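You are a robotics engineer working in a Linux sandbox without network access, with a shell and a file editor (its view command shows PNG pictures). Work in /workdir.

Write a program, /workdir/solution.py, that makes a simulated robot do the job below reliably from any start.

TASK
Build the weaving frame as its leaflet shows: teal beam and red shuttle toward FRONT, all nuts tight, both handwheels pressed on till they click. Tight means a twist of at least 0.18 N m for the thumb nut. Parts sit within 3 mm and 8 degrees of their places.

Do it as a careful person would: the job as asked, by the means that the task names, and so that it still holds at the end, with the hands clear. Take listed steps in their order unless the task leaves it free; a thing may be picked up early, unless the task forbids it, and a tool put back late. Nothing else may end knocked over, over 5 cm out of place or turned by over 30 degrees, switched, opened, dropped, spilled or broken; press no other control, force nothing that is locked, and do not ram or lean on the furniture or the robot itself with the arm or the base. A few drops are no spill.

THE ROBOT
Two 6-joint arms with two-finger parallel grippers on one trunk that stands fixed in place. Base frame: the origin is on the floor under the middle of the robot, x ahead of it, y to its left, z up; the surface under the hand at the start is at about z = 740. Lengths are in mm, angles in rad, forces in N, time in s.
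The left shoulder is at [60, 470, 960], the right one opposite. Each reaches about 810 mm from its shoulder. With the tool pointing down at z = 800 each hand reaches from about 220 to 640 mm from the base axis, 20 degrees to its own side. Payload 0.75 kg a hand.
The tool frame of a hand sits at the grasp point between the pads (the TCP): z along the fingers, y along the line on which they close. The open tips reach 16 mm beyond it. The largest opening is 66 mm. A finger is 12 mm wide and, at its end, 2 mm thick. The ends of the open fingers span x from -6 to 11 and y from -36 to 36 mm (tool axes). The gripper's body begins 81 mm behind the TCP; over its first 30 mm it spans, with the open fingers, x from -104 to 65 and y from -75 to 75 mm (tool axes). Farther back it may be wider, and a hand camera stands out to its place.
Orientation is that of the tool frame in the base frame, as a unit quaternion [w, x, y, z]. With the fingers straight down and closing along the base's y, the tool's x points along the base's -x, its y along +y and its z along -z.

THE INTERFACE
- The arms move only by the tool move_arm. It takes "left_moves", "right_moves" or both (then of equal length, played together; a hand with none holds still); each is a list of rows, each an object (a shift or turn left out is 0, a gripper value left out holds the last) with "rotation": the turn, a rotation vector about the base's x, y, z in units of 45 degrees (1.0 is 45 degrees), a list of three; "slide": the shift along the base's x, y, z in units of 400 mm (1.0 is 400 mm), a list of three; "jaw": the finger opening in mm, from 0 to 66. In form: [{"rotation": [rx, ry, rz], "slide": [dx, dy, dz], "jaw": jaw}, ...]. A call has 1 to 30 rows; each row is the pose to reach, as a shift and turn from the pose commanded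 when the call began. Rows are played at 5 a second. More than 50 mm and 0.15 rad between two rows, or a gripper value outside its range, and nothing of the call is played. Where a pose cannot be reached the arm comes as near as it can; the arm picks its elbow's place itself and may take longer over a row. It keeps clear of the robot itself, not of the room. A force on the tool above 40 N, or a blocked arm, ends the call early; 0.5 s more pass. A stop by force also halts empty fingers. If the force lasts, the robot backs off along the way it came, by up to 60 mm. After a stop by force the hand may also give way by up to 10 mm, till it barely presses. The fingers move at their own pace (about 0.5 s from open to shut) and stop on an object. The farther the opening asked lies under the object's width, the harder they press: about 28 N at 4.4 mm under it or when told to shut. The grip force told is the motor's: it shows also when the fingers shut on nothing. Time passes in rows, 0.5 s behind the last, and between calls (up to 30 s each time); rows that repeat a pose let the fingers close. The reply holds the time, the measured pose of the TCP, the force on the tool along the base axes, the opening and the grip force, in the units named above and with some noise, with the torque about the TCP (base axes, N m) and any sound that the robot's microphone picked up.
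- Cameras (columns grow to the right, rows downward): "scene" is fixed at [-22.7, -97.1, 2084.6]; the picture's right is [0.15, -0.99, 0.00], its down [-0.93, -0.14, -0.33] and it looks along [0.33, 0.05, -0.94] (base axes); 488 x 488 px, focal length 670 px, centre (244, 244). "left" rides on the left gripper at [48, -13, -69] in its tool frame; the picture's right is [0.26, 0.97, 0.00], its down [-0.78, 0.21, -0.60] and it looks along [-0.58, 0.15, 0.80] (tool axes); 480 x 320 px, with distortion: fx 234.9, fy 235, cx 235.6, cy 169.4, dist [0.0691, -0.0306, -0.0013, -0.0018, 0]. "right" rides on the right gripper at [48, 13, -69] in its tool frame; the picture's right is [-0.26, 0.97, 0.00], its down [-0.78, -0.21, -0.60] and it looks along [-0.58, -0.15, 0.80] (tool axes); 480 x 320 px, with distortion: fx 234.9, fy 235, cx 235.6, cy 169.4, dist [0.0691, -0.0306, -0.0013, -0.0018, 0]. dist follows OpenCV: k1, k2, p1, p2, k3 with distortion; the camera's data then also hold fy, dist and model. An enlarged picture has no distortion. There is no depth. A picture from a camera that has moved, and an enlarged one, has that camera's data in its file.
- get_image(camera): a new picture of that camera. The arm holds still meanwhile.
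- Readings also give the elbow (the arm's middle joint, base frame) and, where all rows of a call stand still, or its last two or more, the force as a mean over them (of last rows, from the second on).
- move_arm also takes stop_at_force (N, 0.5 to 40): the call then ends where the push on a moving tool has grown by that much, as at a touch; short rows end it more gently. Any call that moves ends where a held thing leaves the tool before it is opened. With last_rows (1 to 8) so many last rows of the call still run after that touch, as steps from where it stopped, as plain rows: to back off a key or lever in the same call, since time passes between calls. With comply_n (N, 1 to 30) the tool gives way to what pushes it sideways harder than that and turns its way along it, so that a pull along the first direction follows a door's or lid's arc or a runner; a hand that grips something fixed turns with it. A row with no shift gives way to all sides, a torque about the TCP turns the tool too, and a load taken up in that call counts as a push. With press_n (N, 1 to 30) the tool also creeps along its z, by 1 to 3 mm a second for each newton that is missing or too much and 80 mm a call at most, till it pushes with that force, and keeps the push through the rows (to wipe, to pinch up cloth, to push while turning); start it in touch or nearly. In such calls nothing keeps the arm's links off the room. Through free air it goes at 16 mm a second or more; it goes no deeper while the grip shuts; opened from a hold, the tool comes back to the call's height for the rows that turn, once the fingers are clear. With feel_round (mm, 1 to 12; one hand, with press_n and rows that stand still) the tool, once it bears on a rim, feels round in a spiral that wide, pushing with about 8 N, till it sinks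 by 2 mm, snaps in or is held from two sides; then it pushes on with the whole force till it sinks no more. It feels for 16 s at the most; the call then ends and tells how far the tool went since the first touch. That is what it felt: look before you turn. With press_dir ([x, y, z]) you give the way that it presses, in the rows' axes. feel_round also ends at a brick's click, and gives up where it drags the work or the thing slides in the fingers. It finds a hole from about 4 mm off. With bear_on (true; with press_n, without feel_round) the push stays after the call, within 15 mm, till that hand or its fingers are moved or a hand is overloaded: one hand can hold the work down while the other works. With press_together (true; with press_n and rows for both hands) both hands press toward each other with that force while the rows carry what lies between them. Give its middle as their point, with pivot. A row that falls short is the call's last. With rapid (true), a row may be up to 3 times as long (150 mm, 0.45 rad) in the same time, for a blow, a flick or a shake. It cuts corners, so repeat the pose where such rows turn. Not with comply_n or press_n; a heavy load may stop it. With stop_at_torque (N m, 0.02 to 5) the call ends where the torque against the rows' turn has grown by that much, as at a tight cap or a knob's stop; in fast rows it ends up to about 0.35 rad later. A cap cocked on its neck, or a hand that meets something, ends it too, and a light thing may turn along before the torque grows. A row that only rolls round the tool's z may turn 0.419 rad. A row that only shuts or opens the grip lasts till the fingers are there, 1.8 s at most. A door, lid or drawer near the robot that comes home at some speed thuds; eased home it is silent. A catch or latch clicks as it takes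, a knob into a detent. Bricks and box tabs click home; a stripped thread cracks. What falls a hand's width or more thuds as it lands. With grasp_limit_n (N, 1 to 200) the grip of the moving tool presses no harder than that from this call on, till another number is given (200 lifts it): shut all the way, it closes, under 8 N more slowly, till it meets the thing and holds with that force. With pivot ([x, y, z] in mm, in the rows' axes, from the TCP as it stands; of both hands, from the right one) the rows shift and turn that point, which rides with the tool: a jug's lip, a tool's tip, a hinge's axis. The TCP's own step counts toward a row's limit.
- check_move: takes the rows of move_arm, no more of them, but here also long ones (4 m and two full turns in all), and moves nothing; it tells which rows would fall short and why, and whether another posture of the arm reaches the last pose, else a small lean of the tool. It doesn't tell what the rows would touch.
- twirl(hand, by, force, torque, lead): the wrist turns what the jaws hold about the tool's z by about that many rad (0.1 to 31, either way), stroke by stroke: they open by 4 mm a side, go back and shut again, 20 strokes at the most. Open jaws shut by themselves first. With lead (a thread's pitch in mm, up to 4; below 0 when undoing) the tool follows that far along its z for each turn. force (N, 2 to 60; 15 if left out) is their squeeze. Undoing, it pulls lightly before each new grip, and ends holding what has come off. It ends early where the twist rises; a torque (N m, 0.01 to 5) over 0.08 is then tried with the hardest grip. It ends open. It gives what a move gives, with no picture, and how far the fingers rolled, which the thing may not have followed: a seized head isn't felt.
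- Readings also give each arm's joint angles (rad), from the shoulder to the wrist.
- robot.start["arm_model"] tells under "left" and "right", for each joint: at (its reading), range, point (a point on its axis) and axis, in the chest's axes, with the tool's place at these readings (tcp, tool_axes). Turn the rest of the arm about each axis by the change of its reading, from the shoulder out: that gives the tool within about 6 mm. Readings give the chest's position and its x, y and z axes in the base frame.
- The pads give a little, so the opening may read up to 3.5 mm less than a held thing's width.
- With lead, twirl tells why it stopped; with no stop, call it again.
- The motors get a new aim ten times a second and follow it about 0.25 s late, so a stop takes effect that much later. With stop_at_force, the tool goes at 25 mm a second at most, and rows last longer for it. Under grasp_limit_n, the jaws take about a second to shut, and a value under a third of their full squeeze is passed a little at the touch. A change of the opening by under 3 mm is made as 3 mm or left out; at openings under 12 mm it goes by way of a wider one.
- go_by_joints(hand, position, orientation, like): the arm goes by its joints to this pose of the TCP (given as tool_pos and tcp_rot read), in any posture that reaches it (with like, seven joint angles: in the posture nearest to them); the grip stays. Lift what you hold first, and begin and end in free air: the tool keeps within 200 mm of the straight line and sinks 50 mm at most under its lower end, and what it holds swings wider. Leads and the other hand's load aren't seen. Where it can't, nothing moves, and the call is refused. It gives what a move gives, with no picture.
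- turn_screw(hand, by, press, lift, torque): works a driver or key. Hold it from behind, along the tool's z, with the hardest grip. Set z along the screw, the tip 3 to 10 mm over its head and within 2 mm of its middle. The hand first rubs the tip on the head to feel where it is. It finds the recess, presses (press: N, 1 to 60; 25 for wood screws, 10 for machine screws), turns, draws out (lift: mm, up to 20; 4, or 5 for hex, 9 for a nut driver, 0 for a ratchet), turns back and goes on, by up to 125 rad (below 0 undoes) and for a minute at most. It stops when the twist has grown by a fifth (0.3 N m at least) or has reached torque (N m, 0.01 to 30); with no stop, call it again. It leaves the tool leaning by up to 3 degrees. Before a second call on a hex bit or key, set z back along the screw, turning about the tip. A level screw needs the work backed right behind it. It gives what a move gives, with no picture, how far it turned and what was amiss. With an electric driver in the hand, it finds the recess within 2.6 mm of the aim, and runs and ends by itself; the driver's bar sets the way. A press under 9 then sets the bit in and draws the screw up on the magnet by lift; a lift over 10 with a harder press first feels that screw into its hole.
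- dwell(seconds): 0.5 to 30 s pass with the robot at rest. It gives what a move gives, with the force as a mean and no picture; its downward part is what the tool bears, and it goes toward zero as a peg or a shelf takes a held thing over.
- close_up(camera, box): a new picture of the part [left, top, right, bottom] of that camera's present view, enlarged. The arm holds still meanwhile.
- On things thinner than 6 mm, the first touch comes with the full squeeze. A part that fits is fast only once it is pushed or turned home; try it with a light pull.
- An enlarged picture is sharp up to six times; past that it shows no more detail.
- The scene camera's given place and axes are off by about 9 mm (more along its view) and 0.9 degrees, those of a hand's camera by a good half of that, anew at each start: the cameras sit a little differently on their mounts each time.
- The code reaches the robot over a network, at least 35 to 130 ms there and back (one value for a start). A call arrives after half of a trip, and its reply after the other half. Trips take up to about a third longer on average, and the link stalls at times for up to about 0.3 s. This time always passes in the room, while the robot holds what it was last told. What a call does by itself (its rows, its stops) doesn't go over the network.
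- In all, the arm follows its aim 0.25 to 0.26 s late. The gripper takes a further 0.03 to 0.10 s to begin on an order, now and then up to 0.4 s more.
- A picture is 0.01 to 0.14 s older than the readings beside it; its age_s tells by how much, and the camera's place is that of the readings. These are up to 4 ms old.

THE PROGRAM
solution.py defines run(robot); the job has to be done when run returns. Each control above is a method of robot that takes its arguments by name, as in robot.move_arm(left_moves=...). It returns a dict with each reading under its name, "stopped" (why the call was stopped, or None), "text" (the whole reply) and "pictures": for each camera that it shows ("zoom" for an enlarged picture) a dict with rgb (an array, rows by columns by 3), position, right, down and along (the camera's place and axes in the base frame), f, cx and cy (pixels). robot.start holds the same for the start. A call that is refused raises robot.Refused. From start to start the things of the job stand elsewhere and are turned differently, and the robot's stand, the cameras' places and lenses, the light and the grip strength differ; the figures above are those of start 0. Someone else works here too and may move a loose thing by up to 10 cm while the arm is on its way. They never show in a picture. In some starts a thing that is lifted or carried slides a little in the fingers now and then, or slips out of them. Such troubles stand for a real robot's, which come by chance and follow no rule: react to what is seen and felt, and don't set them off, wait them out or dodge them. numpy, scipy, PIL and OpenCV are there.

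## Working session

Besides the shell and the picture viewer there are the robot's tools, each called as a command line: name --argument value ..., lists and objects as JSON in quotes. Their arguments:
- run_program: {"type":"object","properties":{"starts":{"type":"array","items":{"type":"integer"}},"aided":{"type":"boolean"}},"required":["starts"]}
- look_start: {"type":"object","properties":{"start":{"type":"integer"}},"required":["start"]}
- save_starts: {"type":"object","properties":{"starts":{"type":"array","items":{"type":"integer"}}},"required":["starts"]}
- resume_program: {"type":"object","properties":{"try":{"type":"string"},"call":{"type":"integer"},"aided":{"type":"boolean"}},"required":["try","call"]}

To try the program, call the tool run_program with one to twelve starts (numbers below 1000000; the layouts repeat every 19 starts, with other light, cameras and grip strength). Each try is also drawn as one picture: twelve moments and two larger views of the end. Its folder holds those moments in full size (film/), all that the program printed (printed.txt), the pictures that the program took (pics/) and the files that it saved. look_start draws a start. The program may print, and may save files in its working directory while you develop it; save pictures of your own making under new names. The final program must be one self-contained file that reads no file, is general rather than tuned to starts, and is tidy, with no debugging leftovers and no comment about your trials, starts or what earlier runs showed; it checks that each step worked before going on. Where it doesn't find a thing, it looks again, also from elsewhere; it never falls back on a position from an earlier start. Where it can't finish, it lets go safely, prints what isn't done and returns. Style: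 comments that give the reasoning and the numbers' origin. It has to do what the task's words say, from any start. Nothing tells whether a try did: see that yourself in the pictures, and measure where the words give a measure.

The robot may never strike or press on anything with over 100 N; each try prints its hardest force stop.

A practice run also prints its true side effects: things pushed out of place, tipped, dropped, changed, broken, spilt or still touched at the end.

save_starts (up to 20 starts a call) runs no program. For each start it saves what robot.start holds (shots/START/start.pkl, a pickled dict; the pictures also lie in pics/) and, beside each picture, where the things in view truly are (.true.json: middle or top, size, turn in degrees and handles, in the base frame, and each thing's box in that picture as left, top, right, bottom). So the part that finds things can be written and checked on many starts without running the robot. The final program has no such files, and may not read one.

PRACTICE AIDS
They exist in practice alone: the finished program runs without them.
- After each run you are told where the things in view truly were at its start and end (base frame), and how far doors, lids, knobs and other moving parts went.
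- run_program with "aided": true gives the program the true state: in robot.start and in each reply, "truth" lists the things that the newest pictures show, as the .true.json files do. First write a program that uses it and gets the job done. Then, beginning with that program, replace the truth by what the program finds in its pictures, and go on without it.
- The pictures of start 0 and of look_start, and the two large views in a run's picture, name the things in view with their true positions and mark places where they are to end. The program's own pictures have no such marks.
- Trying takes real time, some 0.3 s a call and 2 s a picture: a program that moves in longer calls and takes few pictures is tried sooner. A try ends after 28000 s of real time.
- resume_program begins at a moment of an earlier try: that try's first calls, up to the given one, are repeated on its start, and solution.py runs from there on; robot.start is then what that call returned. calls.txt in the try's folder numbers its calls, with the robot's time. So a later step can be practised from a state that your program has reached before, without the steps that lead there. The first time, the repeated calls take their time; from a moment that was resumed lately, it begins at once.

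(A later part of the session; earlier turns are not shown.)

```bash
cd /workdir; cat src/k_handling.py | head -260
```

```text
# ======================================================================================
# Taking parts, setting them down and putting them in.
# ======================================================================================

FRAME_SEEN = 0.6  # from afar; a frame that is off along its long edges reaches 0.5
BEARING = 7.0  # N upward; in free air the reading stays within 4 N
# The heights over its seat at which a part can catch on the frame: on the studs' tips, on
# the sides' tops with its shoulders, and on the rims of its slots.
CATCHES = {"side": (66,), "teal beam": (27, 20), "cream beam": (27, 20), "cap": (21, 6),
           "nut": (9,), "heddle": (34, 27), "shuttle": (20, 12), "shed stick": (20, 12)}
# A part that stays lower than this, even when rubbed about, is past its catches: it binds, or a
# finger bears on something. Let go, it drops. Lifted, a side would take the frame up with it.
DROPS = {"side": 54, "teal beam": 8, "cream beam": 8}
# A slat's middle hangs so far below its ends, and has 1 mm of play between the sides. If it is
# off by more, a shoulder goes down the slot and stays on its floor.
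SLATS, BEAMS = {"heddle": 6, "shuttle": 8, "shed stick": 8}, ("teal beam", "cream beam")
SLAT_DOWN = 1.4  # with only one end down, the hand may be as little as 2 mm too high
LONG = (*SLATS, *BEAMS)


def perches(name, place):
    """Its seat, and the poses at which a long part stays if it does not get there: on top of both
    sides, which stand 140 mm apart, or with one end on a side, with one shoulder in a slot, or
    slid so far that one end is down on the board."""
    rim = CATCHES[name][-1]
    rests = [(0, rim / 2, rim / 140)]  # shift along it, rise, tilt
    if name in SLATS:
        slope = (SIDE_HEIGHT - rim) / 100
        rests += [(2.5, SLATS[name] / 2, SLATS[name] / 140), (21, SLATS[name] - 39 * slope, slope)]
    return place @ np.array([pose(), shift(z=rim)] + [shift(y=tip * off, z=rise) @ spin(EX, tip * tilt)
                                                      for off, rise, tilt in rests for tip in (1, -1)])


def doubt_at_rest(part, mm=2.0):
    """The longer a lying part is, the less it can be tilted from how it was last seen."""
    half, axes = (part.shape.high - part.shape.low) / 2, part.T[:3, :3]
    tilts = mm * np.minimum(1.5 * DEG, 0.6 / np.hypot(np.roll(half, 1), np.roll(half, 2)))
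    spread = doubt_of(mm, mm / 2, 0, mm)
    spread[3:, 3:] += axes * tilts ** 2 @ axes.T
    return spread


def twin_like(name, T, like):
    """Of the poses that are the same as T for that part, the one nearest to another."""
    twins = GRASPS[name].twins if name in GRASPS else [pose()]
    if len(twins) > 2:  # round
        axis = unit(turn_of(twins[1]))
        return T @ spin(axis, turn_of(inverse(T) @ like) @ axis)
    return min(T @ twins, key=lambda twin: size_of(gap(twin, like))[1])


class Handling(Bench):
    def __init__(self, robot):
        super().__init__(robot)
        self.seats = [Seat(step, *seat) for step, seats in enumerate(STEPS) for seat in seats]
        self.rng = np.random.default_rng(0)
        self.grudges = collections.Counter()  # added costs of the grasps that have failed
        self.suspicions = collections.Counter()  # how often each part has been in doubt
        self.looked_into = []  # places on the mat that have seemed odd
        self.balks = []  # the arm, the seat and the frame's pose wherever a part did not go in
        self.bad_handles = []  # places on the frame where it could not be taken

    @property
    def frame(self):
        return [self.base] + [seat.part for seat in self.seats if seat.part is not None]

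    @property
    def loose(self):
        return [part for part in self.parts[1:] if part.seat is None]

    @property
    def aboard(self):
        """The loose parts that lie on the base, and go where it goes."""
        return [part for part in self.loose if part.holder is None and part.T is not None
                and (np.abs(carry(inverse(self.base.T), part.middle)[:2]) < (115, 86)).all()]

    def put_frame(self, T):
        motion = T @ inverse(self.base.T)
        for part in self.frame + self.aboard:
            part.T = motion @ part.T

    def haunts(self, name):
        """A part that is lost may have stayed at a seat to which it was brought."""
        places = [self.base.T @ shift(y=-6 * (name == "wheel")) @ seat.last_held
                  for seat in self.seats if seat.name == name and seat.tried and seat.part is None]
        return super().haunts(name) + (list(perches(name, places[0])) if places and name in LONG else places)

    def at_seat(self, part, seat):
        """Whether a part sits in a seat; a nut may be anywhere on its stud, a wheel on its stub."""
        off = (inverse(self.base.T @ seat.T) @ part.world)[:3, 3]
        play = {"nut": EZ * np.clip(off[2], 0, 9), "wheel": EY * np.clip(off[1], -13, 0)}
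        place = self.base.T @ pose(play.get(part.name, 0 * EZ)) @ seat.T
        return apart(part.shape, part.world, twin_like(part.name, place, part.world)) < 4

    def put_in(self, part, seat):
        part.seat, seat.part, seat.done = seat, part, part.name != "nut"
        if seat.done:
            part.T = twin_like(part.name, self.base.T @ seat.T, part.T)

    def unseat(self, part):
        if part.seat is not None:
            part.seat.part, part.seat.done, part.seat = None, False, None

    def measure(self, group, views, spread, tries=12, enough=ENOUGH):
        """Fits a group of things in the views; if they show poorly, then also from poses
        round about. Returns whether they showed."""
        start = [thing.world for thing in group]
        best = (-np.inf, 0, start)
        for k in range(tries + 1):
            wide = spread * (4 if k else 1)
            off = self.rng.multivariate_normal(np.zeros(6), wide) * min(k, 0.5 + k / 8)
            motion = nudge(start[0], off) @ inverse(start[0])
            poses, _, merit = fit(group, views, self.things, wide, (6.0, 3.0, 1.5),
                                  [motion @ T for T in start], start=start[0])
            if len(group) == 1:
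                poses[0] = twin_like(group[0].name, poses[0], start[0])
            # An unlikely pose has to agree with the pictures clearly better than a likely one.
            off = gap(start[0], poses[0])
            score = merit - 0.04 * (k > 0) - min(0.008 * off @ np.linalg.solve(spread, off), 0.12)
            best = max(best, (score, merit, poses), key=lambda entry: entry[0])
            if best[1] > SURE - 0.02 * k:
                break
        log('  measure', group[0].name, len(group), 'tries', k, best[1], gap(start[0], best[2][0]) * [1, 1, 1, 1e3, 1e3, 1e3])  #DEV
        if best[1] > enough:
            for thing, T in zip(group, best[2]):
                thing.T = T if thing.holder is None else inverse(thing.holder.tool) @ T
        return best[1] > enough

    def measure_load(self, arm, views, doubt=1.0, enough=ENOUGH):
        """A held part may slide between the fingers and swing about their closing line; else
        they keep it in their middle and square to their faces. Returns whether it showed."""
        part, before, axes = arm.load, arm.load.T, arm.tool[:3, :3]
        grasp = GRASPS[part.name].poses[part.grasp] @ pose(PINCH)
        part.T = nudge(pose(PINCH), gap(pose(PINCH), part.T @ grasp) * (1, 0, 1, 0, 1, 0)) @ inverse(grasp)
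        lever = part.world[:3, 3] - carry(arm.tool, PINCH)
        slopes = np.block([[axes, np.cross(axes.T, lever).T], [np.zeros((3, 3)), axes]])
        # A nut's tilt hardly shows, and its weight has no lever to swing it. A slat lies flat
        # between the pads.
        swings = [0.5, 0.7, 1.0] if part.name == "nut" else [0.02, 3.0, 0.6] if part.name in SLATS else [1.5, 3.0, 1.0]
        spread = slopes @ np.diag(np.r_[1.5, 0.5, 1.5, np.array(swings) * DEG] ** 2) @ slopes.T
        if not self.measure([part], views, spread * doubt ** 2, int(12 * doubt ** 2), enough):
            part.T = before
            return False
        part.grasp, twin = GRASPS[part.name].nearest(inverse(part.T), part.grasp)
        part.T = part.T @ twin
        return True

    def check_load(self, arm, views, enough=ENOUGH):
        if not self.measure_load(arm, views, enough=enough):
            raise Trouble(f"the {arm.load.name} does not show in the hand", arm.load)

    def measure_frame(self, view):
        """From close by, many of the frame's edges are wood on wood and do not show."""
        return self.measure(self.frame, [view], doubt_of(0.7, 0.15, 0.04, 0.3), 0, enough=0.4)

    def find_frame(self, *arms):
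        """Steps back for a view of the whole frame, and searches for it if it has moved."""
        last, views = self.base.T, []
        riders = [(part, inverse(last) @ part.T) for part in self.frame[1:]]
        rest = [thing for thing in self.things if thing not in self.frame + self.aboard]
        for distance, heading in ((240, None), (300, 45), (300, -45), (380, 0)):
            for arm in arms or self.nearest_arms(self.base.middle):
                view = self.view_of(arm, self.base.middle, distance, heading)
                if view is not None:
                    views.append(view)
                    break
            else:
                continue
            best = try_at(self.base, last, views, rest, 1, riders)
            if best[0] < FRAME_SEEN:
                places = [shift(x, y) @ last for x, y in itertools.product((-26, 0, 26), repeat=2)]
                places += [T for T in likely_places("base", views, rest, self.heights(self.parts), 2)
                           if T[:3, 0] @ last[:3, 0] > 0]
                for rough in (1.8, 1):
                    tries = sorted((try_at(self.base, T, views, rest, rough, riders) for T in places),
                                   key=lambda pair: -pair[0])
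                    best, places = tries[0], [T for _, T in tries[:3]]
            log('  frame', best[0], gap(last, best[1]) * [1, 1, 1, 1e3, 1e3, 1e3])  #DEV
            if best[0] > (FRAME_SEEN if len(views) < 3 else ENOUGH):
                self.put_frame(flat(*best[1][:2, 3], 0, yaw_of(best[1])))
                self.measure_frame(view)
                return
        raise Trouble("the frame is not to be found", self.base)

    def check_mat(self, view):
        """Someone else may have put a part where the mat is taken to be bare."""
        taken = cv2.dilate(np.uint8(covered(view, view.stage(self.things))), np.ones((15, 15))) > 0
        red, _, blue = cv2.split(cv2.GaussianBlur(view.rgb, (0, 0), 1.2))
        # In deep shade the mat is no longer blue, but it does not turn warm.
        odd = covered(view, [(Thing("mat's top", MAT_TOP), pose())]) & ~taken & (red > 1.05 * blue + 8)
        spots = on_level(view, np.argwhere(cv2.erode(np.uint8(odd), np.ones((7, 7))))[:, ::-1], 0.0)
        for place in self.looked_into:
            spots = spots[np.linalg.norm(spots - place, axis=1) > 30]
        area = (view.depth(spots) ** 2).sum() / view.f ** 2
        log('  odd', area)  #DEV
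        if area > 200:  # mm², two fifths of a nut
            self.looked_into.append(spots[np.linalg.norm(spots - np.median(spots, 0), axis=1).argmin()])
            raise Trouble("something unknown lies on the mat", place=self.looked_into[-1])

    def reach_for(self, arm, thing, grasp):
        """Brings the open fingers down round a thing that was just measured. The shoulder
        sticks and then slips, now and then too far; then the hand comes in anew."""
        goal = thing.T @ grasp
        for within in (2.5, 3.0, 4.0):
            arm.line(backed_off(goal, 25), backed_off(goal, 9), pace=14)
            for off in (5, 1.3, 0.3, 0.3):
                if off > 1 or size_of(gap(arm.tool @ pose(PINCH), goal @ pose(PINCH)))[0] > 1.3:
                    arm.steer(backed_off(goal, off), PINCH)
            miss = carry(inverse(goal) @ arm.tool, PINCH) - PINCH
            log('  reached', miss)  #DEV
            if np.linalg.norm(miss) < within:
                return
        raise Trouble(f"the fingers did not get round the {thing.name}", thing)

    def take(self, move):
        arm, part = move.arm, move.part
        part.T = planned = part.T @ move.twin
        opening = squeeze((part.T @ move.grasp)[None], move.width, self.heights([part]))[1][0]
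        self.travel(arm, arm.model.joints(backed_off(part.T @ move.grasp, HOVER)), opening)
        view = arm.look()
        if not self.measure([part], [view], doubt_at_rest(part)):
            raise Trouble(f"the {part.name} is not where it was", part)
        self.check_mat(view)
        if apart(part.shape, planned, part.T) > 6:
            raise Trouble(f"the {part.name} lies otherwise than planned for")
        self.reach_for(arm, part, move.grasp)
        lying = inverse(arm.tool) @ part.T
        arm.grip(0)
        log('  gripped', arm.opening, move.width)  #DEV
        # The tips may come down on the shuttle's yarn, which is 4.5 mm thicker than its wood.
        if not -4.5 < arm.opening - move.width < 3 + 3 * (part.name == "shuttle"):
            raise Trouble(f"the fingers shut to {arm.opening} mm on the {part.name}", part)
        part.T, part.grasp, part.holder, arm.load = lying, move.number, arm, part
        if not (part.name == "wheel" and move.seat is not None and self.at_seat(part, move.seat)):
            arm.line(shift(z=35) @ arm.tool, pace=12)
            self.check_load(arm, [arm.look()])

    def release(self, arm, opening):
        part = arm.load
        if part is not None:
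            part.T, part.holder, arm.load = part.world, None, None
        arm.grip(max(opening, arm.opening + 4.5))

    def let_go(self, arm, opening):
        self.release(arm, opening)
        arm.line(backed_off(arm.tool, 12), backed_off(arm.tool, HOVER), pace=12)

    def best_twin(self, arm, goal, back=np.zeros(3)):
        """The twin of a goal that suits the load as it lies in the hand, and the opening with
        which to let go there. The load comes from so far back."""
        part, grasps = arm.load, GRASPS[arm.load.name]
        goals, heights = goal @ grasps.twins, self.heights()
        tools = goals @ inverse(part.T)
        for judged in (tools, goals @ grasps.poses[part.grasp]):
            cost, openings = squeeze(judged, grasps.widths[part.grasp], heights)
            cost += np.maximum(strain(arm, judged), strain(arm, pose(back) @ judged))
            cost += 0.1 * np.abs(arm.model.joints(tools) - arm.q).max(1)
            cost[~(bearable(arm, tools, heights) & bearable(arm, pose(back) @ tools, heights))] = np.inf
            if part.name == "nut":  # the first stroke has to be long enough to start the thread
```

```bash
cd /workdir; cat src/k_handling.py | tail -n +261
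```

```text
                cost -= 0.3 * arm.side * arm.model.joints(tools)[:, 5]
            if np.isfinite(cost.min()):
                return goals[cost.argmin()], openings[cost.argmin()]
        raise Trouble(f"as it lies in the hand, the {part.name} cannot be set down as planned")

    def lower(self, arm, goal, point, end, stride=2.5):
        """Steers the load down till a point of it is at that height over its goal, or till it
        bears on something. Returns the height at which it stays."""
        at, target = carry(arm.load.T, point), carry(goal, point)
        off = carry(arm.tool, at) - target
        owed = 0.0  # how far the arm has fallen behind; friction alone accounts for up to 8 mm
        for _ in range(60):
            if off[2] < end + 0.5 or arm.force[2] > BEARING or owed > (11 if arm.force[2] > 3 else 20):
                break
            step = min(stride / max(np.linalg.norm(off[:2]), 1), off[2] - end + 0.7)
            arm.steer(shift(z=off[2] - step) @ goal @ inverse(arm.load.T), at)
            before, off = off, carry(arm.tool, at) - target
            owed = max(owed + 0.8 * step - (before - off)[2], 0)
        log('  lowered', off[2], 'of', end, 'owed', owed, gap(arm.load.world, goal) * [1, 1, 1, 1e3, 1e3, 1e3], arm.force)  #DEV
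        return off[2]

    def park(self, move):
        arm, part = move.arm, move.part
        goal, opening = self.best_twin(arm, move.goal)
        self.travel(arm, arm.model.joints(shift(z=30) @ goal @ inverse(part.T)))
        view = arm.look()
        self.measure_load(arm, [view])
        self.check_mat(view)
        goal = twin_like(part.name, goal, part.world)
        arm.line(shift(z=4) @ goal @ inverse(part.T), pace=12)
        self.lower(arm, goal, part.shape.middle, 0.5)
        self.let_go(arm, opening)
        part.T = goal if part.name in LONG else lay(part.name, part.T, self.heights([part]))
        if not self.measure([part], [arm.look()], doubt_at_rest(part, 2.5)):
            raise Trouble(f"the {part.name} is not where it was set down", part)

    def watch(self, arm, goal):
        """A hand's camera sees a slat that it holds only edge-on, so the other one comes to
        look at it from the side, where nothing hides its goal. Returns whether it could."""
        other, tool = arm.other, goal @ inverse(arm.load.T)
        q, poses, cost = self.side_views(other, arm.load, shift(z=12) @ goal,
                                         [(Thing("body", BODY), tool), arm.riders(tool)[0]])
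        free = (other.off_other_arm(q) > 130) & (other.off_other(poses, other.outline()) > 60)
        log('  watch', free.sum(), cost[free][:1])  #DEV
        if free.any():
            self.travel(other, q[free][0], WIDEST, alone=False)
        return free.any()

    def measure_both(self, arm, watched):
        """Measures the frame and the load over it. Returns whether the frame showed."""
        views = [arm.other.look()] if watched else []
        views.append(arm.look())
        shows = [self.measure_frame(view) for view in views]
        if watched and all(shows):
            # The cameras differ by half a millimetre; the frame brings them to agree.
            seen = fit(self.frame, views[:1], self.things, doubt_of(0.7, 0.3, 0.04, 0.3), (3.0, 1.5))
            views[0].T = self.base.T @ inverse(seen[0][0]) @ views[0].T
        # Against the frame, wood shows poorly, and the fit of a slat strays to other long edges;
        # so it has to be clearly better than no change.
        still = fit([arm.load], views, self.things, doubt_of(0.2, 0.2, 0.05, 0.1), (2.5, 1.5))[2]
        if arm.load.name in SLATS and still > 0.25:
            self.measure_load(arm, views, enough=max(still + 0.04, 0.42))
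        else:
            self.check_load(arm, views, 0.38)
        if arm.load.name in SLATS and watched and still < SURE:
            self.find_ends(arm, views)
        return any(shows)

    def find_ends(self, arm, views):
        """A slat's long edges agree even if it has slid along them; its ends add 0.1 at the most."""
        part = arm.load
        fits = [fit([part], views, self.things, doubt_of(2, 1, 1, 0.5), (6.0, 3.0, 1.5),
                    [part.world @ shift(y=off)]) for off in (0, -5, 5, -10, 10)]
        poses, _, merit = max(fits, key=lambda result: result[2])
        log('  ends', [round(f[2], 2) for f in fits], gap(part.world, poses[0]) * [1, 1, 1, 1e3, 1e3, 1e3])  #DEV
        if merit > max(fits[0][2] + 0.06, 0.62):
            part.T = inverse(arm.tool) @ poses[0]

    def hover(self, arm, goal, height):
        """Takes the load straight up to a height over its goal, and only then squares it."""
        part = arm.load
        tool = shift(z=height) @ goal @ inverse(part.T)
        low = carry(part.world, part.shape.corners)[:, 2].min() - carry(goal, part.shape.corners)[:, 2].min()
        if low < height:
            arm.line(shift(z=height + 5 - low) @ arm.tool, pace=10)
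        arm.line(shift(z=5) @ tool, tool, pace=12)
        if size_of(gap(arm.tool, tool))[0] > 8 and arm.home_in(shift(z=3) @ tool, 4) > 8:
            raise Trouble(f"the {arm.name} arm does not get the {part.name} over its place")

    def guided(self, part, goal):
        """Past a catch the frame itself guides a part, and knows better than the cameras. The
        goal, moved to where the part is in the ways that are settled."""
        off, axes = gap(goal, part.world), self.base.T[:3, :3]
        passed = [catch > off[2] + 2.5 for catch in CATCHES[part.name]]
        settled = (passed[-1] or passed[0] and part.name == "cap", passed[0] and part.name not in SLATS, 0)
        aside = axes @ (np.clip(off[:3] @ axes, -4, 4) * settled)
        return nudge(goal, np.r_[aside, 0, 0, np.clip(off[5], -0.05, 0.05) * passed[-1]])

    def slide_in(self, arm, goal):
        """A slat that stands on a shoulder has swung in the fingers till its other end is down.
        Slides it to and fro, farther each time, till it drops or its low shoulder strikes a side;
        there it swings back about that end. Returns its height."""
        part, along, stops = arm.load, self.base.T[:3, 1], []
        start, lever = carry(arm.tool, PINCH), carry(inverse(part.T), PINCH)[2] / STUD_Y

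        def state():
            return (carry(arm.tool, PINCH) - start) @ along, part.world[2, 3] - goal[2, 3]

        for mark in (6, -8, 9, -10):  # 20 mm off its seat, an end would leave its slot
            place, height = state()
            if height < SLAT_DOWN:
                break
            if arm.slide(PINCH, (mark - place) * along, height - 1):
                place, height = state()
                stops.append((np.sign(mark), place))
                arm.slide(PINCH, -np.sign(mark) * max(height, 0.5) * lever * along, height - 1)
            # Held fast both ways, it is between the sides, and only a finger bears on something.
            if any(way != other and abs(a - b) < 3 for (way, a), (other, b) in itertools.combinations(stops, 2)):
                return 0.0
            self.lower(arm, shift(z=-state()[1]) @ part.world, np.zeros(3), 0, 2.0)
        return state()[1]

    def sink(self, arm, goal, depth):
        """Lowers the load to a height over its goal, feeling for the way where it catches.
        Returns whether it got there. The hand's height tells, however the load has swung."""
        part = arm.load
        for _ in range(4):
            height = self.lower(arm, self.guided(part, goal), np.zeros(3), depth, 2.0)
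            if part.name in SLATS and depth == 0 and height < SLATS[part.name] + 2:
                return self.slide_in(arm, goal) < SLAT_DOWN
            if height < max(depth + 1.5, 2.5):
                return True
            # A nut sinks too little to be felt, and what is jammed only needs a small shake.
            if part.name == "nut" or not arm.feel_in(part.T[:3, 3], -EZ, 1 / max(part.shape.radius, 45),
                                                     1 if height < DROPS.get(part.name, 0) - 2 else 3):
                break
        return False

    def insert(self, move):
        """Lowers the load into its seat, with a look after each place where it can catch.
        Returns the opening with which to let go, and the arm that has the better view."""
        arm, part, seat = move.arm, move.part, move.seat
        catches, floor = CATCHES[part.name], LET_GO["nut"] * (part.name == "nut")
        goal, opening = self.best_twin(arm, self.base.T @ seat.last_held)
        place = shift(z=-LET_GO.get(part.name, 0)) @ inverse(self.base.T) @ goal
        over = shift(z=catches[0] + 20) @ place @ inverse(part.T)
        self.travel(arm, arm.model.joints(self.base.T @ over))
        watched, stalled, failures = False, False, 0
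        for peck in range(24):
            if not watched and (failures == 3 or peck == 0 and part.name in SLATS):
                watched = self.watch(arm, self.base.T @ place)
            # The hand and its load may hide nearly all of the frame.
            shows = self.measure_both(arm, watched)
            if not shows and peck == 0:
                self.find_frame(arm)
                self.travel(arm, arm.model.joints(self.base.T @ over))
                watched = watched and self.watch(arm, self.base.T @ place)
                shows = self.measure_both(arm, watched)
            if not shows and watched:
                raise Trouble("the frame is not where it was", self.base)
            goal = twin_like(part.name, self.base.T @ place, part.world)
            goal = nudge(goal, _LOG.get('inject', np.zeros(6)))  #DEV
            height = part.world[2, 3] - goal[2, 3]
            tilted = apart(part.shape, part.world, shift(z=height) @ self.guided(part, goal)) > 3
            if part.name in LONG:  # with both ends in their slots, it cannot go astray
                tilted &= height + STUD_Y * abs(part.world[2, 1]) > catches[-1] - 2
            log('  peck', peck, 'height', height, tilted, gap(part.world, goal) * [1, 1, 1, 1e3, 1e3, 1e3])  #DEV
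            if part.name == "nut" and height < floor + 1.5 and not tilted:
                return opening, arm
            if part.name in SLATS and apart(part.shape, part.world, goal) < 2.5:
                return opening, arm.other if watched else arm
            if peck == 0 or tilted or stalled:
                failures += peck > 0
                if failures > 8:
                    break
                # What the cameras cannot tell is found by trying to the side, spread evenly.
                aside = 0.6 * np.sqrt(failures) * np.exp(2.4j * failures)
                goal = shift(aside.real, aside.imag) @ goal
                if not bearable(arm, np.array([shift(z=floor) @ goal @ inverse(part.T)]), self.heights())[0]:
                    raise Trouble(f"the {part.name} has turned too far in the fingers", part)
                height = catches[0] + 7
                self.hover(arm, goal, height)
            depth = max([catch - 4.5 for catch in catches if catch < height + 2.5], default=0)
            free = 4 + SLATS.get(part.name, 0)  # down to here, nothing is in its way
            if depth == 0 and height > free + 6:
                arm.line(shift(z=free) @ self.guided(part, goal) @ inverse(part.T), pace=8)
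            # A long part that keeps catching with one end is put in by feel alone.
            if depth < floor + 3 or failures > 1 and part.name in LONG:
                depth = floor
            stalled = not self.sink(arm, goal, depth)
            # A cap that stays 6 mm high is taken to stand on its tongue, the first three times.
            drops = part.world[2, 3] - goal[2, 3] < DROPS.get(part.name, 8 * (failures > 2))
            if depth == 0 and not stalled or stalled and drops and part.name != "nut":
                return opening, arm.other if watched else arm
        raise Trouble(f"the {part.name} does not go in", part)

    def sits(self, part, seat, views):
        """Whether these views show a part in a seat."""
        part.T = goal = twin_like(part.name, self.base.T @ seat.T, part.T)
        if part.name in LONG:
            # Its long edges agree in part even when it is perched; so those poses compete.
            poses = perches(part.name, goal)
            merits = np.array([[fit([part], [view], self.things, doubt_of(1.2, 0.8, 0.3, 0.8), (3.0, 1.5), [T])[2]
                                for T in poses] for view in views])
            seated, *others = merits.sum(0)
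            part.T = poses[merits.sum(0).argmax()]
            log('  SEATED?', part.name, merits.round(2).tolist())  #DEV
            return merits[:, 0].max() > 0.42 and seated > max(others) + 0.16 - 0.04 * len(views)
        shows = self.measure([part], views, doubt_at_rest(part, 1.2) + doubt_of(0, 1.3, 0, 0))
        log('  SEATED?', part.name, shows, apart(part.shape, part.T, goal), gap(goal, part.T) * [1, 1, 1, 1e3, 1e3, 1e3])  #DEV
        if not (shows and apart(part.shape, part.T, goal) < 4):
            return False
        part.T = goal
        return True

    def confirm(self, arm, part, seat):
        """Looks whether a part that was let go sits in its seat: from where an arm is, if one
        is given, and from elsewhere if need be."""
        long, views = part.name in LONG, []
        for k, heading in enumerate((None,) * (arm is not None) + (60, -60, 0)):
            if k == 1 + long:  # the frame itself may have been moved
                self.find_frame()
            if heading is None:
                view = arm.look()
            else:
                view = self.look_across(part, views) if long else self.look_at(part.middle, 150, heading)
            if view is not None:
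                self.measure_frame(view)
                views = views * long + [view]
                if self.sits(part, seat, views):
                    return None if part.seat else self.put_in(part, seat)
        self.unseat(part)
        raise Trouble(f"the {part.name} does not sit in its place", part)
```

```bash
cd /workdir; cat src/h_arm.py
```

```text
# ======================================================================================
# Moving an arm. Paths are lists of joint readings, one for each row of move_arm.
# ======================================================================================

# Limits with room for slack and zero errors; they also keep elbow and wrist from going
# straight, where the controller loses its way.
SAFE_LOW = np.array([-1.5, -1.5, 0.45, -2.0, 0.35, -2.98])
SAFE_HIGH = np.array([2.2, 1.19, 2.9, 2.0, 2.1, 2.98])
# The controller keeps the hand 29 mm off the edge (x, z) of the arms' plate, by check_move.
PLATE_EDGE, PLATE_MARGIN = np.array([152.0, 831.0]), 31.0
HAND_CORNERS = np.r_[BODY.corners, list(itertools.product((-2, 8), both(35), [FINGER_TIP]))]
# N m for each rad that a joint's aim leads, from the forces read with the hand held fast.
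STIFFNESS = np.array([83.0, 240.0, 245.0, 50.0, 100.0, 30.0])
RUB = 4.0  # N; the frame slides at 9
WIDEST = 66.0
WHOLE_PICTURE = [0, 0, 480, 320]
# In some postures an arm is a millimetre or two off its calibration.
POSTURE_DOUBT = np.diag([0.8 ** 2] * 3 + [0.002 ** 2] * 3)


def slack(q):
    """A joint sags under the arm's weight and sticks till its aim is well ahead. The lead
    (aim less reading) at the middle of that band and the band's half width, as measured
    by reversing each joint in many postures."""
    return (np.array([0, -12 - 13 * q[1], -9.5, 8 * q[3], 0, 0]) / 1000,
            np.array([4.3, 9.5 + 6.5 * q[1], 8.5, 3, 2.4, 6]) / 1000)


class Trouble(Exception):
    """A step did not come out as it should. A thing or a place may be named that is in doubt."""

    def __init__(self, message, suspect=None, place=None):
        super().__init__(message)
        self.suspect, self.place = suspect, place


class Arm:
    def __init__(self, robot, name):
        self.robot, self.name = robot, name
        self.side = 1 if name == "left" else -1
        self.model = Calibration(self.side, pose())  # in the robot's frame, till the mat is found
        self.other = self.load = self.tint = None
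        self.heard = []
        self.bias = pose()  # what the last picture added to the calibration, for moves near by
        self.read(robot.start)
        self.aim = self.q + slack(self.q)[0]  # the robot does not tell it, so it is reckoned

    def read(self, reply):
        # The robot lists a dummy third joint. Its angles come in steps of 1.5 mrad; the
        # tool's place comes in steps of 0.1 mm, and refines them.
        q = np.delete(np.array(reply[self.name + "_joint angles"], float), 2)
        rotation = Rotation.from_quat(np.roll(reply[self.name + "_tcp_rot"], -1)).as_matrix()
        T = links(self.side, q)[3]
        slopes = gap(T, links(self.side, q + 1e-5 * np.eye(6))[3]) / 1e-5
        weighted = slopes / np.repeat([0.05, 0.0006], 3) ** 2
        self.q = q + np.linalg.solve(weighted @ slopes.T + np.eye(6) / 0.0005 ** 2,
                                     weighted @ gap(T, pose(reply[self.name + "_tool_pos"], rotation)))
        self.opening = reply[self.name + "_width"]
        self.force, self.torque = (self.model.stand()[:3, :3] @ reply[self.name + key]
                                   for key in ("_ft_force", "_wrist_torque"))

    def sense(self):
        """After a stop, the robot has moved its aim. The force and the torque that it reads
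        come from the motors, and so tell how far each aim leads."""
        self.aim = self.q + slack(self.q)[0] - self.leads(np.zeros(3), self.force, self.torque)

    def slopes(self, point):
        """How a point of the tool frame shifts, and the tool turns, with each joint."""
        tools = self.bias @ self.model.tool(np.r_[[self.q], self.q + 1e-5 * np.eye(6)]) @ pose(point)
        return gap(tools[0], tools[1:]).T / 1e-5

    def leads(self, point, force, torque=np.zeros(3)):
        """The joints are springs: how far their aims have to lead, so that a point of the tool
        frame pushes with that force, and in no other direction."""
        slopes = self.slopes(point)
        return (force @ slopes[:3] / 1000 + torque @ slopes[3:]) / STIFFNESS

    @property
    def tool(self):
        return self.bias @ self.model.tool(self.q)

    @property
    def shoulder(self):
        return carry(self.model.stand(), SHOULDER * (1, self.side, 1))

    def spare(self, q):
        """How far these readings stay inside the arm's limits, in rad. Toward the plate that
        carries the arms, 150 mm count as one."""
        _, elbow, wrist, tool = links(self.side, q)
        forearm = carry(self.model.stand(), np.linspace(elbow[..., :3, 3], wrist[..., :3, 3], 6))
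        fouls = ((forearm[..., 0] > CUPBOARD[0] - 20) & (forearm[..., 1] < CUPBOARD[1] + 20)).any(0)
        hand = HAND_CORNERS @ tool[..., [0, 2], :3].swapaxes(-1, -2) + tool[..., None, [0, 2], 3]
        off_plate = np.linalg.norm((hand - PLATE_EDGE).clip(0), axis=-1).min(-1) - PLATE_MARGIN
        return np.minimum(np.minimum(q - SAFE_LOW, SAFE_HIGH - q).min(-1), off_plate / 150) - 9 * fouls

    def reaches(self, poses):
        return self.spare(self.model.joints(poses))

    def outline(self):
        """Points on the hand and its load, in the tool frame."""
        parts = [BODY_SKIN, finger_points(self.opening)]
        if self.load is not None:
            parts.append(carry(self.load.T, SKINS[self.load.name]))
        return np.concatenate(parts)

    def off_other(self, poses, points):
        """How near these points of the tool frame come to the other hand, at each pose."""
        T = inverse(self.other.tool) @ poses
        moved = points[::3] @ T[:, :3, :3].swapaxes(1, 2) + T[:, None, :3, 3]
        beyond = [np.maximum(solid.corners.min(0) - moved, moved - solid.corners.max(0)).clip(0)
                  for solid in BODY.solids + fingers_shape(self.other.opening).solids]
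        return np.linalg.norm(beyond, axis=-1).min((0, 2))

    def off_other_arm(self, q):
        """How near the middle lines of the two forearms and wrists come, at these readings."""
        def spine(arm, q):
            _, elbow, wrist, tool = (T[..., :3, 3] for T in links(arm.side, q))
            return np.r_[np.linspace(elbow, wrist, 5), np.linspace(wrist, tool, 5)[1:3]]

        return np.linalg.norm(spine(self, q)[:, :, None] - spine(self.other, self.other.q), axis=3).min((0, 2))

    def riders(self, tool):
        riders = [(Thing("fingers", fingers_shape(self.opening)), tool)]
        return riders + ([] if self.load is None else [(self.load, tool @ self.load.T)])

    def rows(self, aims, jaw=None):
        steps = gap(links(self.side, self.aim)[3], links(self.side, np.array(aims))[3])
        self.aim = aims[-1]
        grip = {} if jaw is None else {"jaw": float(np.clip(jaw, 0, WIDEST))}
        return [{"slide": list(step[:3] / 400), "rotation": list(step[3:] / (np.pi / 4)), **grip}
                for step in steps]

    def listen(self, reply):
        for line in reply["text"].splitlines():
            if line.startswith("heard"):
                self.heard += re.findall("snap|click|pop", line)
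        return reply

    def note(self, reply):
        """Takes in a reply's readings for both arms."""
        for arm in (self, self.other):
            arm.read(reply)
        return self.listen(reply)

    def play(self, aims, jaw=None, others=(), **options):
        """Runs through these aims, in as many calls as it takes, unless a call is stopped.
        The other arm's aims, if there are any, are played together with them."""
        arms = {self: aims, self.other: others} if len(others) else {self: aims}
        for first in range(0, len(aims), 30):
            before = {arm: arm.aim for arm in arms}
            rows = {arm.name + "_moves": arm.rows(some[first:first + 30], jaw) for arm, some in arms.items()}
            try:
                reply = self.note(self.robot.move_arm(**rows, **options))
            except self.robot.Refused as refusal:
                for arm in arms:
                    arm.aim = before[arm]
                raise Trouble(f"a move was refused: {refusal}") from None
            if reply["stopped"] or "out of reach" in reply["text"]:
                for arm in arms:
                    arm.sense()
            if reply["stopped"]:
                break
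        return reply

    def aims(self, path, edge=None):
        """Aims for a path: each joint is led to the edge of its band, the way it is going.
        Also returns the edges at the end."""
        middle, half = slack(self.q)
        edge = (self.aim - self.q - middle) / half if edge is None else edge
        edge, last, aims = np.clip(edge, -1, 1), self.q, []
        for q in path:
            edge, last = np.clip(edge + (q - last) / 0.003, -1, 1), q
            middle, half = slack(q)
            aims.append(q + middle + edge * half)
        return aims, edge

    def follow(self, path, jaw=None):
        """Runs a path through free air."""
        (aims, edge), start = self.aims(path), self.q
        # An arm that has been pushed away may stand more than a row's length off its aim.
        aims[:1] = np.linspace(self.aim, aims[0], 2 + int(np.abs(aims[0] - self.aim).max() / 0.07))[1:]
        reply = self.play(aims, jaw)
        # Near full stretch, the controller falls behind its rows.
        if not reply["stopped"] and size_of(gap(*links(self.side, np.array([self.q, path[-1]]))[3]))[0] > 5:
            log('   lagging', gap(self.tool, self.bias @ self.model.tool(path[-1])) * [1, 1, 1, 1e3, 1e3, 1e3], self.q)  #DEV
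            reply = self.play([self.aim] * 5)
        if not reply["stopped"] and np.linalg.norm(self.force * (1, 1, 2)) < 16:
            # A joint that has come along freely is at its band's edge; that corrects the reckoning.
            middle, half = slack(self.q)
            self.aim = np.where(np.abs(self.q - start) > 0.006, self.q + middle + edge * half, self.aim)
        log('   follow', self.name, len(path), gap(self.tool, self.bias @ self.model.tool(path[-1])) * [1, 1, 1, 1e3, 1e3, 1e3], self.force)  #DEV
        return reply

    def paced(self, knots, pace):
        """A path through joint knots, eased at both ends. pace: mm a row at the most; a turn
        of 0.1 rad counts as 36 mm, which keeps rows within 50 mm and 0.15 rad."""
        knots = np.array([self.q] + list(knots))
        fine = np.concatenate([np.linspace(a, b, 2 + int(np.abs(b - a).max() / 0.03))[1:]
                               for a, b in zip(knots, knots[1:])])
        fine = np.r_[[self.q], fine]
        tools = links(self.side, fine)[3]
        steps = gap(tools[:-1], tools[1:])
        lengths = np.maximum(np.linalg.norm(steps[:, :3], axis=1),
                             360 * np.linalg.norm(steps[:, 3:], axis=1)) + 1e-9
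        way = np.r_[0, np.cumsum(lengths)]
        count = int(np.ceil(way[-1] / pace)) + 2 * (way[-1] > 12)
        speeds = np.minimum(np.minimum(np.arange(count) + 1, count - np.arange(count)) / 2.5, 1)
        marks = np.cumsum(speeds) / speeds.sum() * way[-1]
        return np.stack([np.interp(marks, way, column) for column in fine.T], 1)

    def straight(self, *poses):
        """Joint knots along straight lines through these tool poses."""
        knots = []
        for start, end in zip((self.tool,) + poses, poses):
            step = gap(start, end)
            shares = np.linspace(0, 1, 2 + int(max(size_of(step)) / 8))[1:]
            knots += [nudge(start, step * share) for share in shares]
        return self.model.joints(inverse(self.bias) @ np.array(knots))

    def line(self, *poses, pace=20.0):
        return self.follow(self.paced(self.straight(*poses), pace))

    def jog(self, change, rows=1):
        """Adds to the aim of each joint."""
        return self.play(np.linspace(self.aim, self.aim + change, rows + 1)[1:])

    @property
    def rolled(self):
        """The hand's turn about its own axis, clockwise as seen from behind."""
        return -self.side * self.q[5]

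    def roll(self, by):
        return self.jog(-self.side * by * np.eye(6)[5], int(abs(by) / 0.4) + 1)

    def ease(self):
        """Takes the aim back to where the arm is, so that it stops pushing."""
        change = self.q + slack(self.q)[0] - self.aim
        return self.jog(change, 3 + int(np.abs(change).max() / 0.04))

    def home_in(self, T, within=2.5, tries=4):
        """Corrects the pose till the readings put the tool that near. Returns the miss."""
        for _ in range(tries):
            far, turned = size_of(gap(self.tool, T))
            if far < within and turned < within / 2:
                break
            self.line(T)
        return size_of(gap(self.tool, T))[0]

    def fine(self, point, steps):
        """Joint changes that shift a point of the tool frame, and turn the tool about the
        upright, by steps of (x, y, z, turn). Waist and elbow stick within 3 to 4 mm, so they
        are left alone: the shoulder sets the height, and the light wrist does the rest."""
        free = np.eye(6)[[1, 3, 4, 5]]
        return steps @ np.linalg.inv(self.slopes(point)[[0, 1, 2, 5]] @ free.T).T @ free

    def steer(self, T, point, rise=False):
        """One fine step that brings a point of the tool frame, and the tool's turn about the
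        upright, to where they are at pose T."""
        miss = gap(self.tool @ pose(point), T @ pose(point))[[0, 1, 2, 5]]
        log('   steer', gap(self.tool @ pose(point), T @ pose(point)) * [1, 1, 1, 1e3, 1e3, 1e3], 1e3 * (self.aim - self.q), self.force)  #DEV
        miss[2] = miss[2] if rise else min(miss[2], 0)
        change = self.fine(point, miss * (0.7, 0.7, 0.8, 0.7))  # the wrist creeps on a little
        # To reverse, the shoulder's aim has to cross its whole band first.
        middle, half = slack(self.q)
        lead, way = (self.aim - self.q - middle)[1], -np.sign(miss[2])
        if lead * way < 0 and abs(miss[2]) > 0.1:
            change[1] += 0.8 * way * half[1] - lead
        return self.jog(change)

    def rub(self, start, point, way, steps, onward):
        """Pushes the load lightly that way, while a point of the tool frame goes through steps of
        (x, y, z, turn) from where it is at these readings. onward: where each step is heading."""
        middle, half = slack(start)
        edges = np.clip(self.fine(point, np.c_[onward + 0.6 * way, 0 * steps[:, 0]]) / 0.0006, -1, 1)
        # The soft arm would only bend, were it not led on against the load's friction.
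        forces = RUB * (way + 0.25 * onward / np.linalg.norm(onward, axis=1, keepdims=True).clip(1))
        self.play(start + self.fine(point, steps) + middle + edges * half + self.leads(point, forces))

    def feel_in(self, point, way, wag=0.0, calls=3):
        """The load stands on the rim of its hole or slot. Rubs a point of the tool frame round in
        a spiral, its turns 0.7 mm apart, till it sinks that way. With wag, it also turns to and
        fro by so many rad for each mm. Returns whether it sank."""
        start, spot = self.q, carry(self.tool, point)
        across = unit(np.cross(way, (1, 1, 1)))
        across = np.array([across, np.cross(way, across)])
        for turns in np.linspace(0, 6, 73)[1:].reshape(3, -1, 1)[:calls]:
            angles, radii = 2 * np.pi * turns, 0.7 * turns
            steps = np.c_[radii * np.c_[np.cos(angles), np.sin(angles)] @ across,
                          wag * radii * np.sin(0.63 * angles)]
            self.rub(start, point, way, steps, radii * np.c_[-np.sin(angles), np.cos(angles)] @ across)
            sunk = (carry(self.tool, point) - spot) @ way > 2.5
            log('  rubbed', radii[-1], carry(self.tool, point) - spot, steps[-1], self.force)  #DEV
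            if sunk:
                break
        self.ease()
        return sunk

    def slide(self, point, by, drop):
        """Rubs the load along whatever it stands on, 2 mm a call, till it has gone so far or sunk
        so far. Returns whether it was held back first: then the hand lags or is levered up."""
        start, spot, calls = self.q, carry(self.tool, point), int(np.linalg.norm(by) / 2) + 1
        for shares in np.linspace(0, 1, 4 * calls + 1)[1:].reshape(calls, 4, 1):
            self.rub(start, point, -EZ, shares * np.r_[by, 0], by + 0 * shares)
            gone = carry(self.tool, point) - spot
            held = gone[2] > 1 or np.linalg.norm((shares[-1] * by - gone)[:2]) > 4.5
            log('   sliding', shares[-1] * by, gone, self.force)  #DEV
            if held or gone[2] < -drop:
                break
        log('  slid', by, gone, held, self.force)  #DEV
        self.ease()
        return held

    def grip(self, opening):
        return self.play([self.aim], jaw=opening)

    def shoot(self, box=WHOLE_PICTURE):
        """An enlarged picture has no distortion, so even the whole view is taken as one."""
        return self.listen(self.robot.close_up(camera=self.name, box=list(box)))["pictures"]["zoom"]

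    def look(self, picture=None):
        """A view from where the hand is, placed by the mat's grid where it shows. Every
        such view also improves the arm's calibration."""
        picture = self.shoot() if picture is None else picture
        # The camera's given pose is finer than the joint readings, which are rounded.
        self.q = joints_for(self.side, camera_pose(picture) @ inverse(nominal_mount(self.side)))
        view = View(picture, self.model.camera(self.q), self.tint)
        self.tint, expected = view.tint, view.T
        spread = self.model.camera_doubt(self.q)
        unsure = np.trace(spread[:3, :3]) > 2.0 ** 2  # then it may be half a cell off
        doubt = trace_grid(view, 25 * spread) if np.trace(spread[3:, 3:]) < 0.012 ** 2 else None
        if doubt is None and unsure:
            view.T = guess_from_grid(view)
            doubt = trace_grid(view, np.diag([10.0 ** 2] * 3 + [0.05 ** 2] * 3))
        if doubt is not None and unsure:
            count_cells(view, expected, spread + doubt)
        miss = gap(expected, view.T)
        view.placed = doubt is not None and miss @ np.linalg.solve(spread + doubt, miss) < 120
        if view.placed:
            self.model.learn(self.q, view.T, doubt)
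            expected = self.model.camera(self.q)
            share = POSTURE_DOUBT @ np.linalg.inv(POSTURE_DOUBT + doubt)
            self.bias = nudge(expected, share @ gap(expected, view.T)) @ inverse(expected)
        view.T = self.bias @ self.model.camera(self.q)
        view.riders = self.riders(self.tool) + self.other.riders(self.other.tool)
        view.riders.append((Thing("body", BODY), self.other.tool))
        log('look', self.name, view.placed, np.round(miss * [1, 1, 1, 1e3, 1e3, 1e3], 1), doubt is not None and round(float(miss @ np.linalg.solve(spread + doubt, miss))), np.trace(spread[:3, :3]) ** .5, view=view)  #DEV
        return view
```

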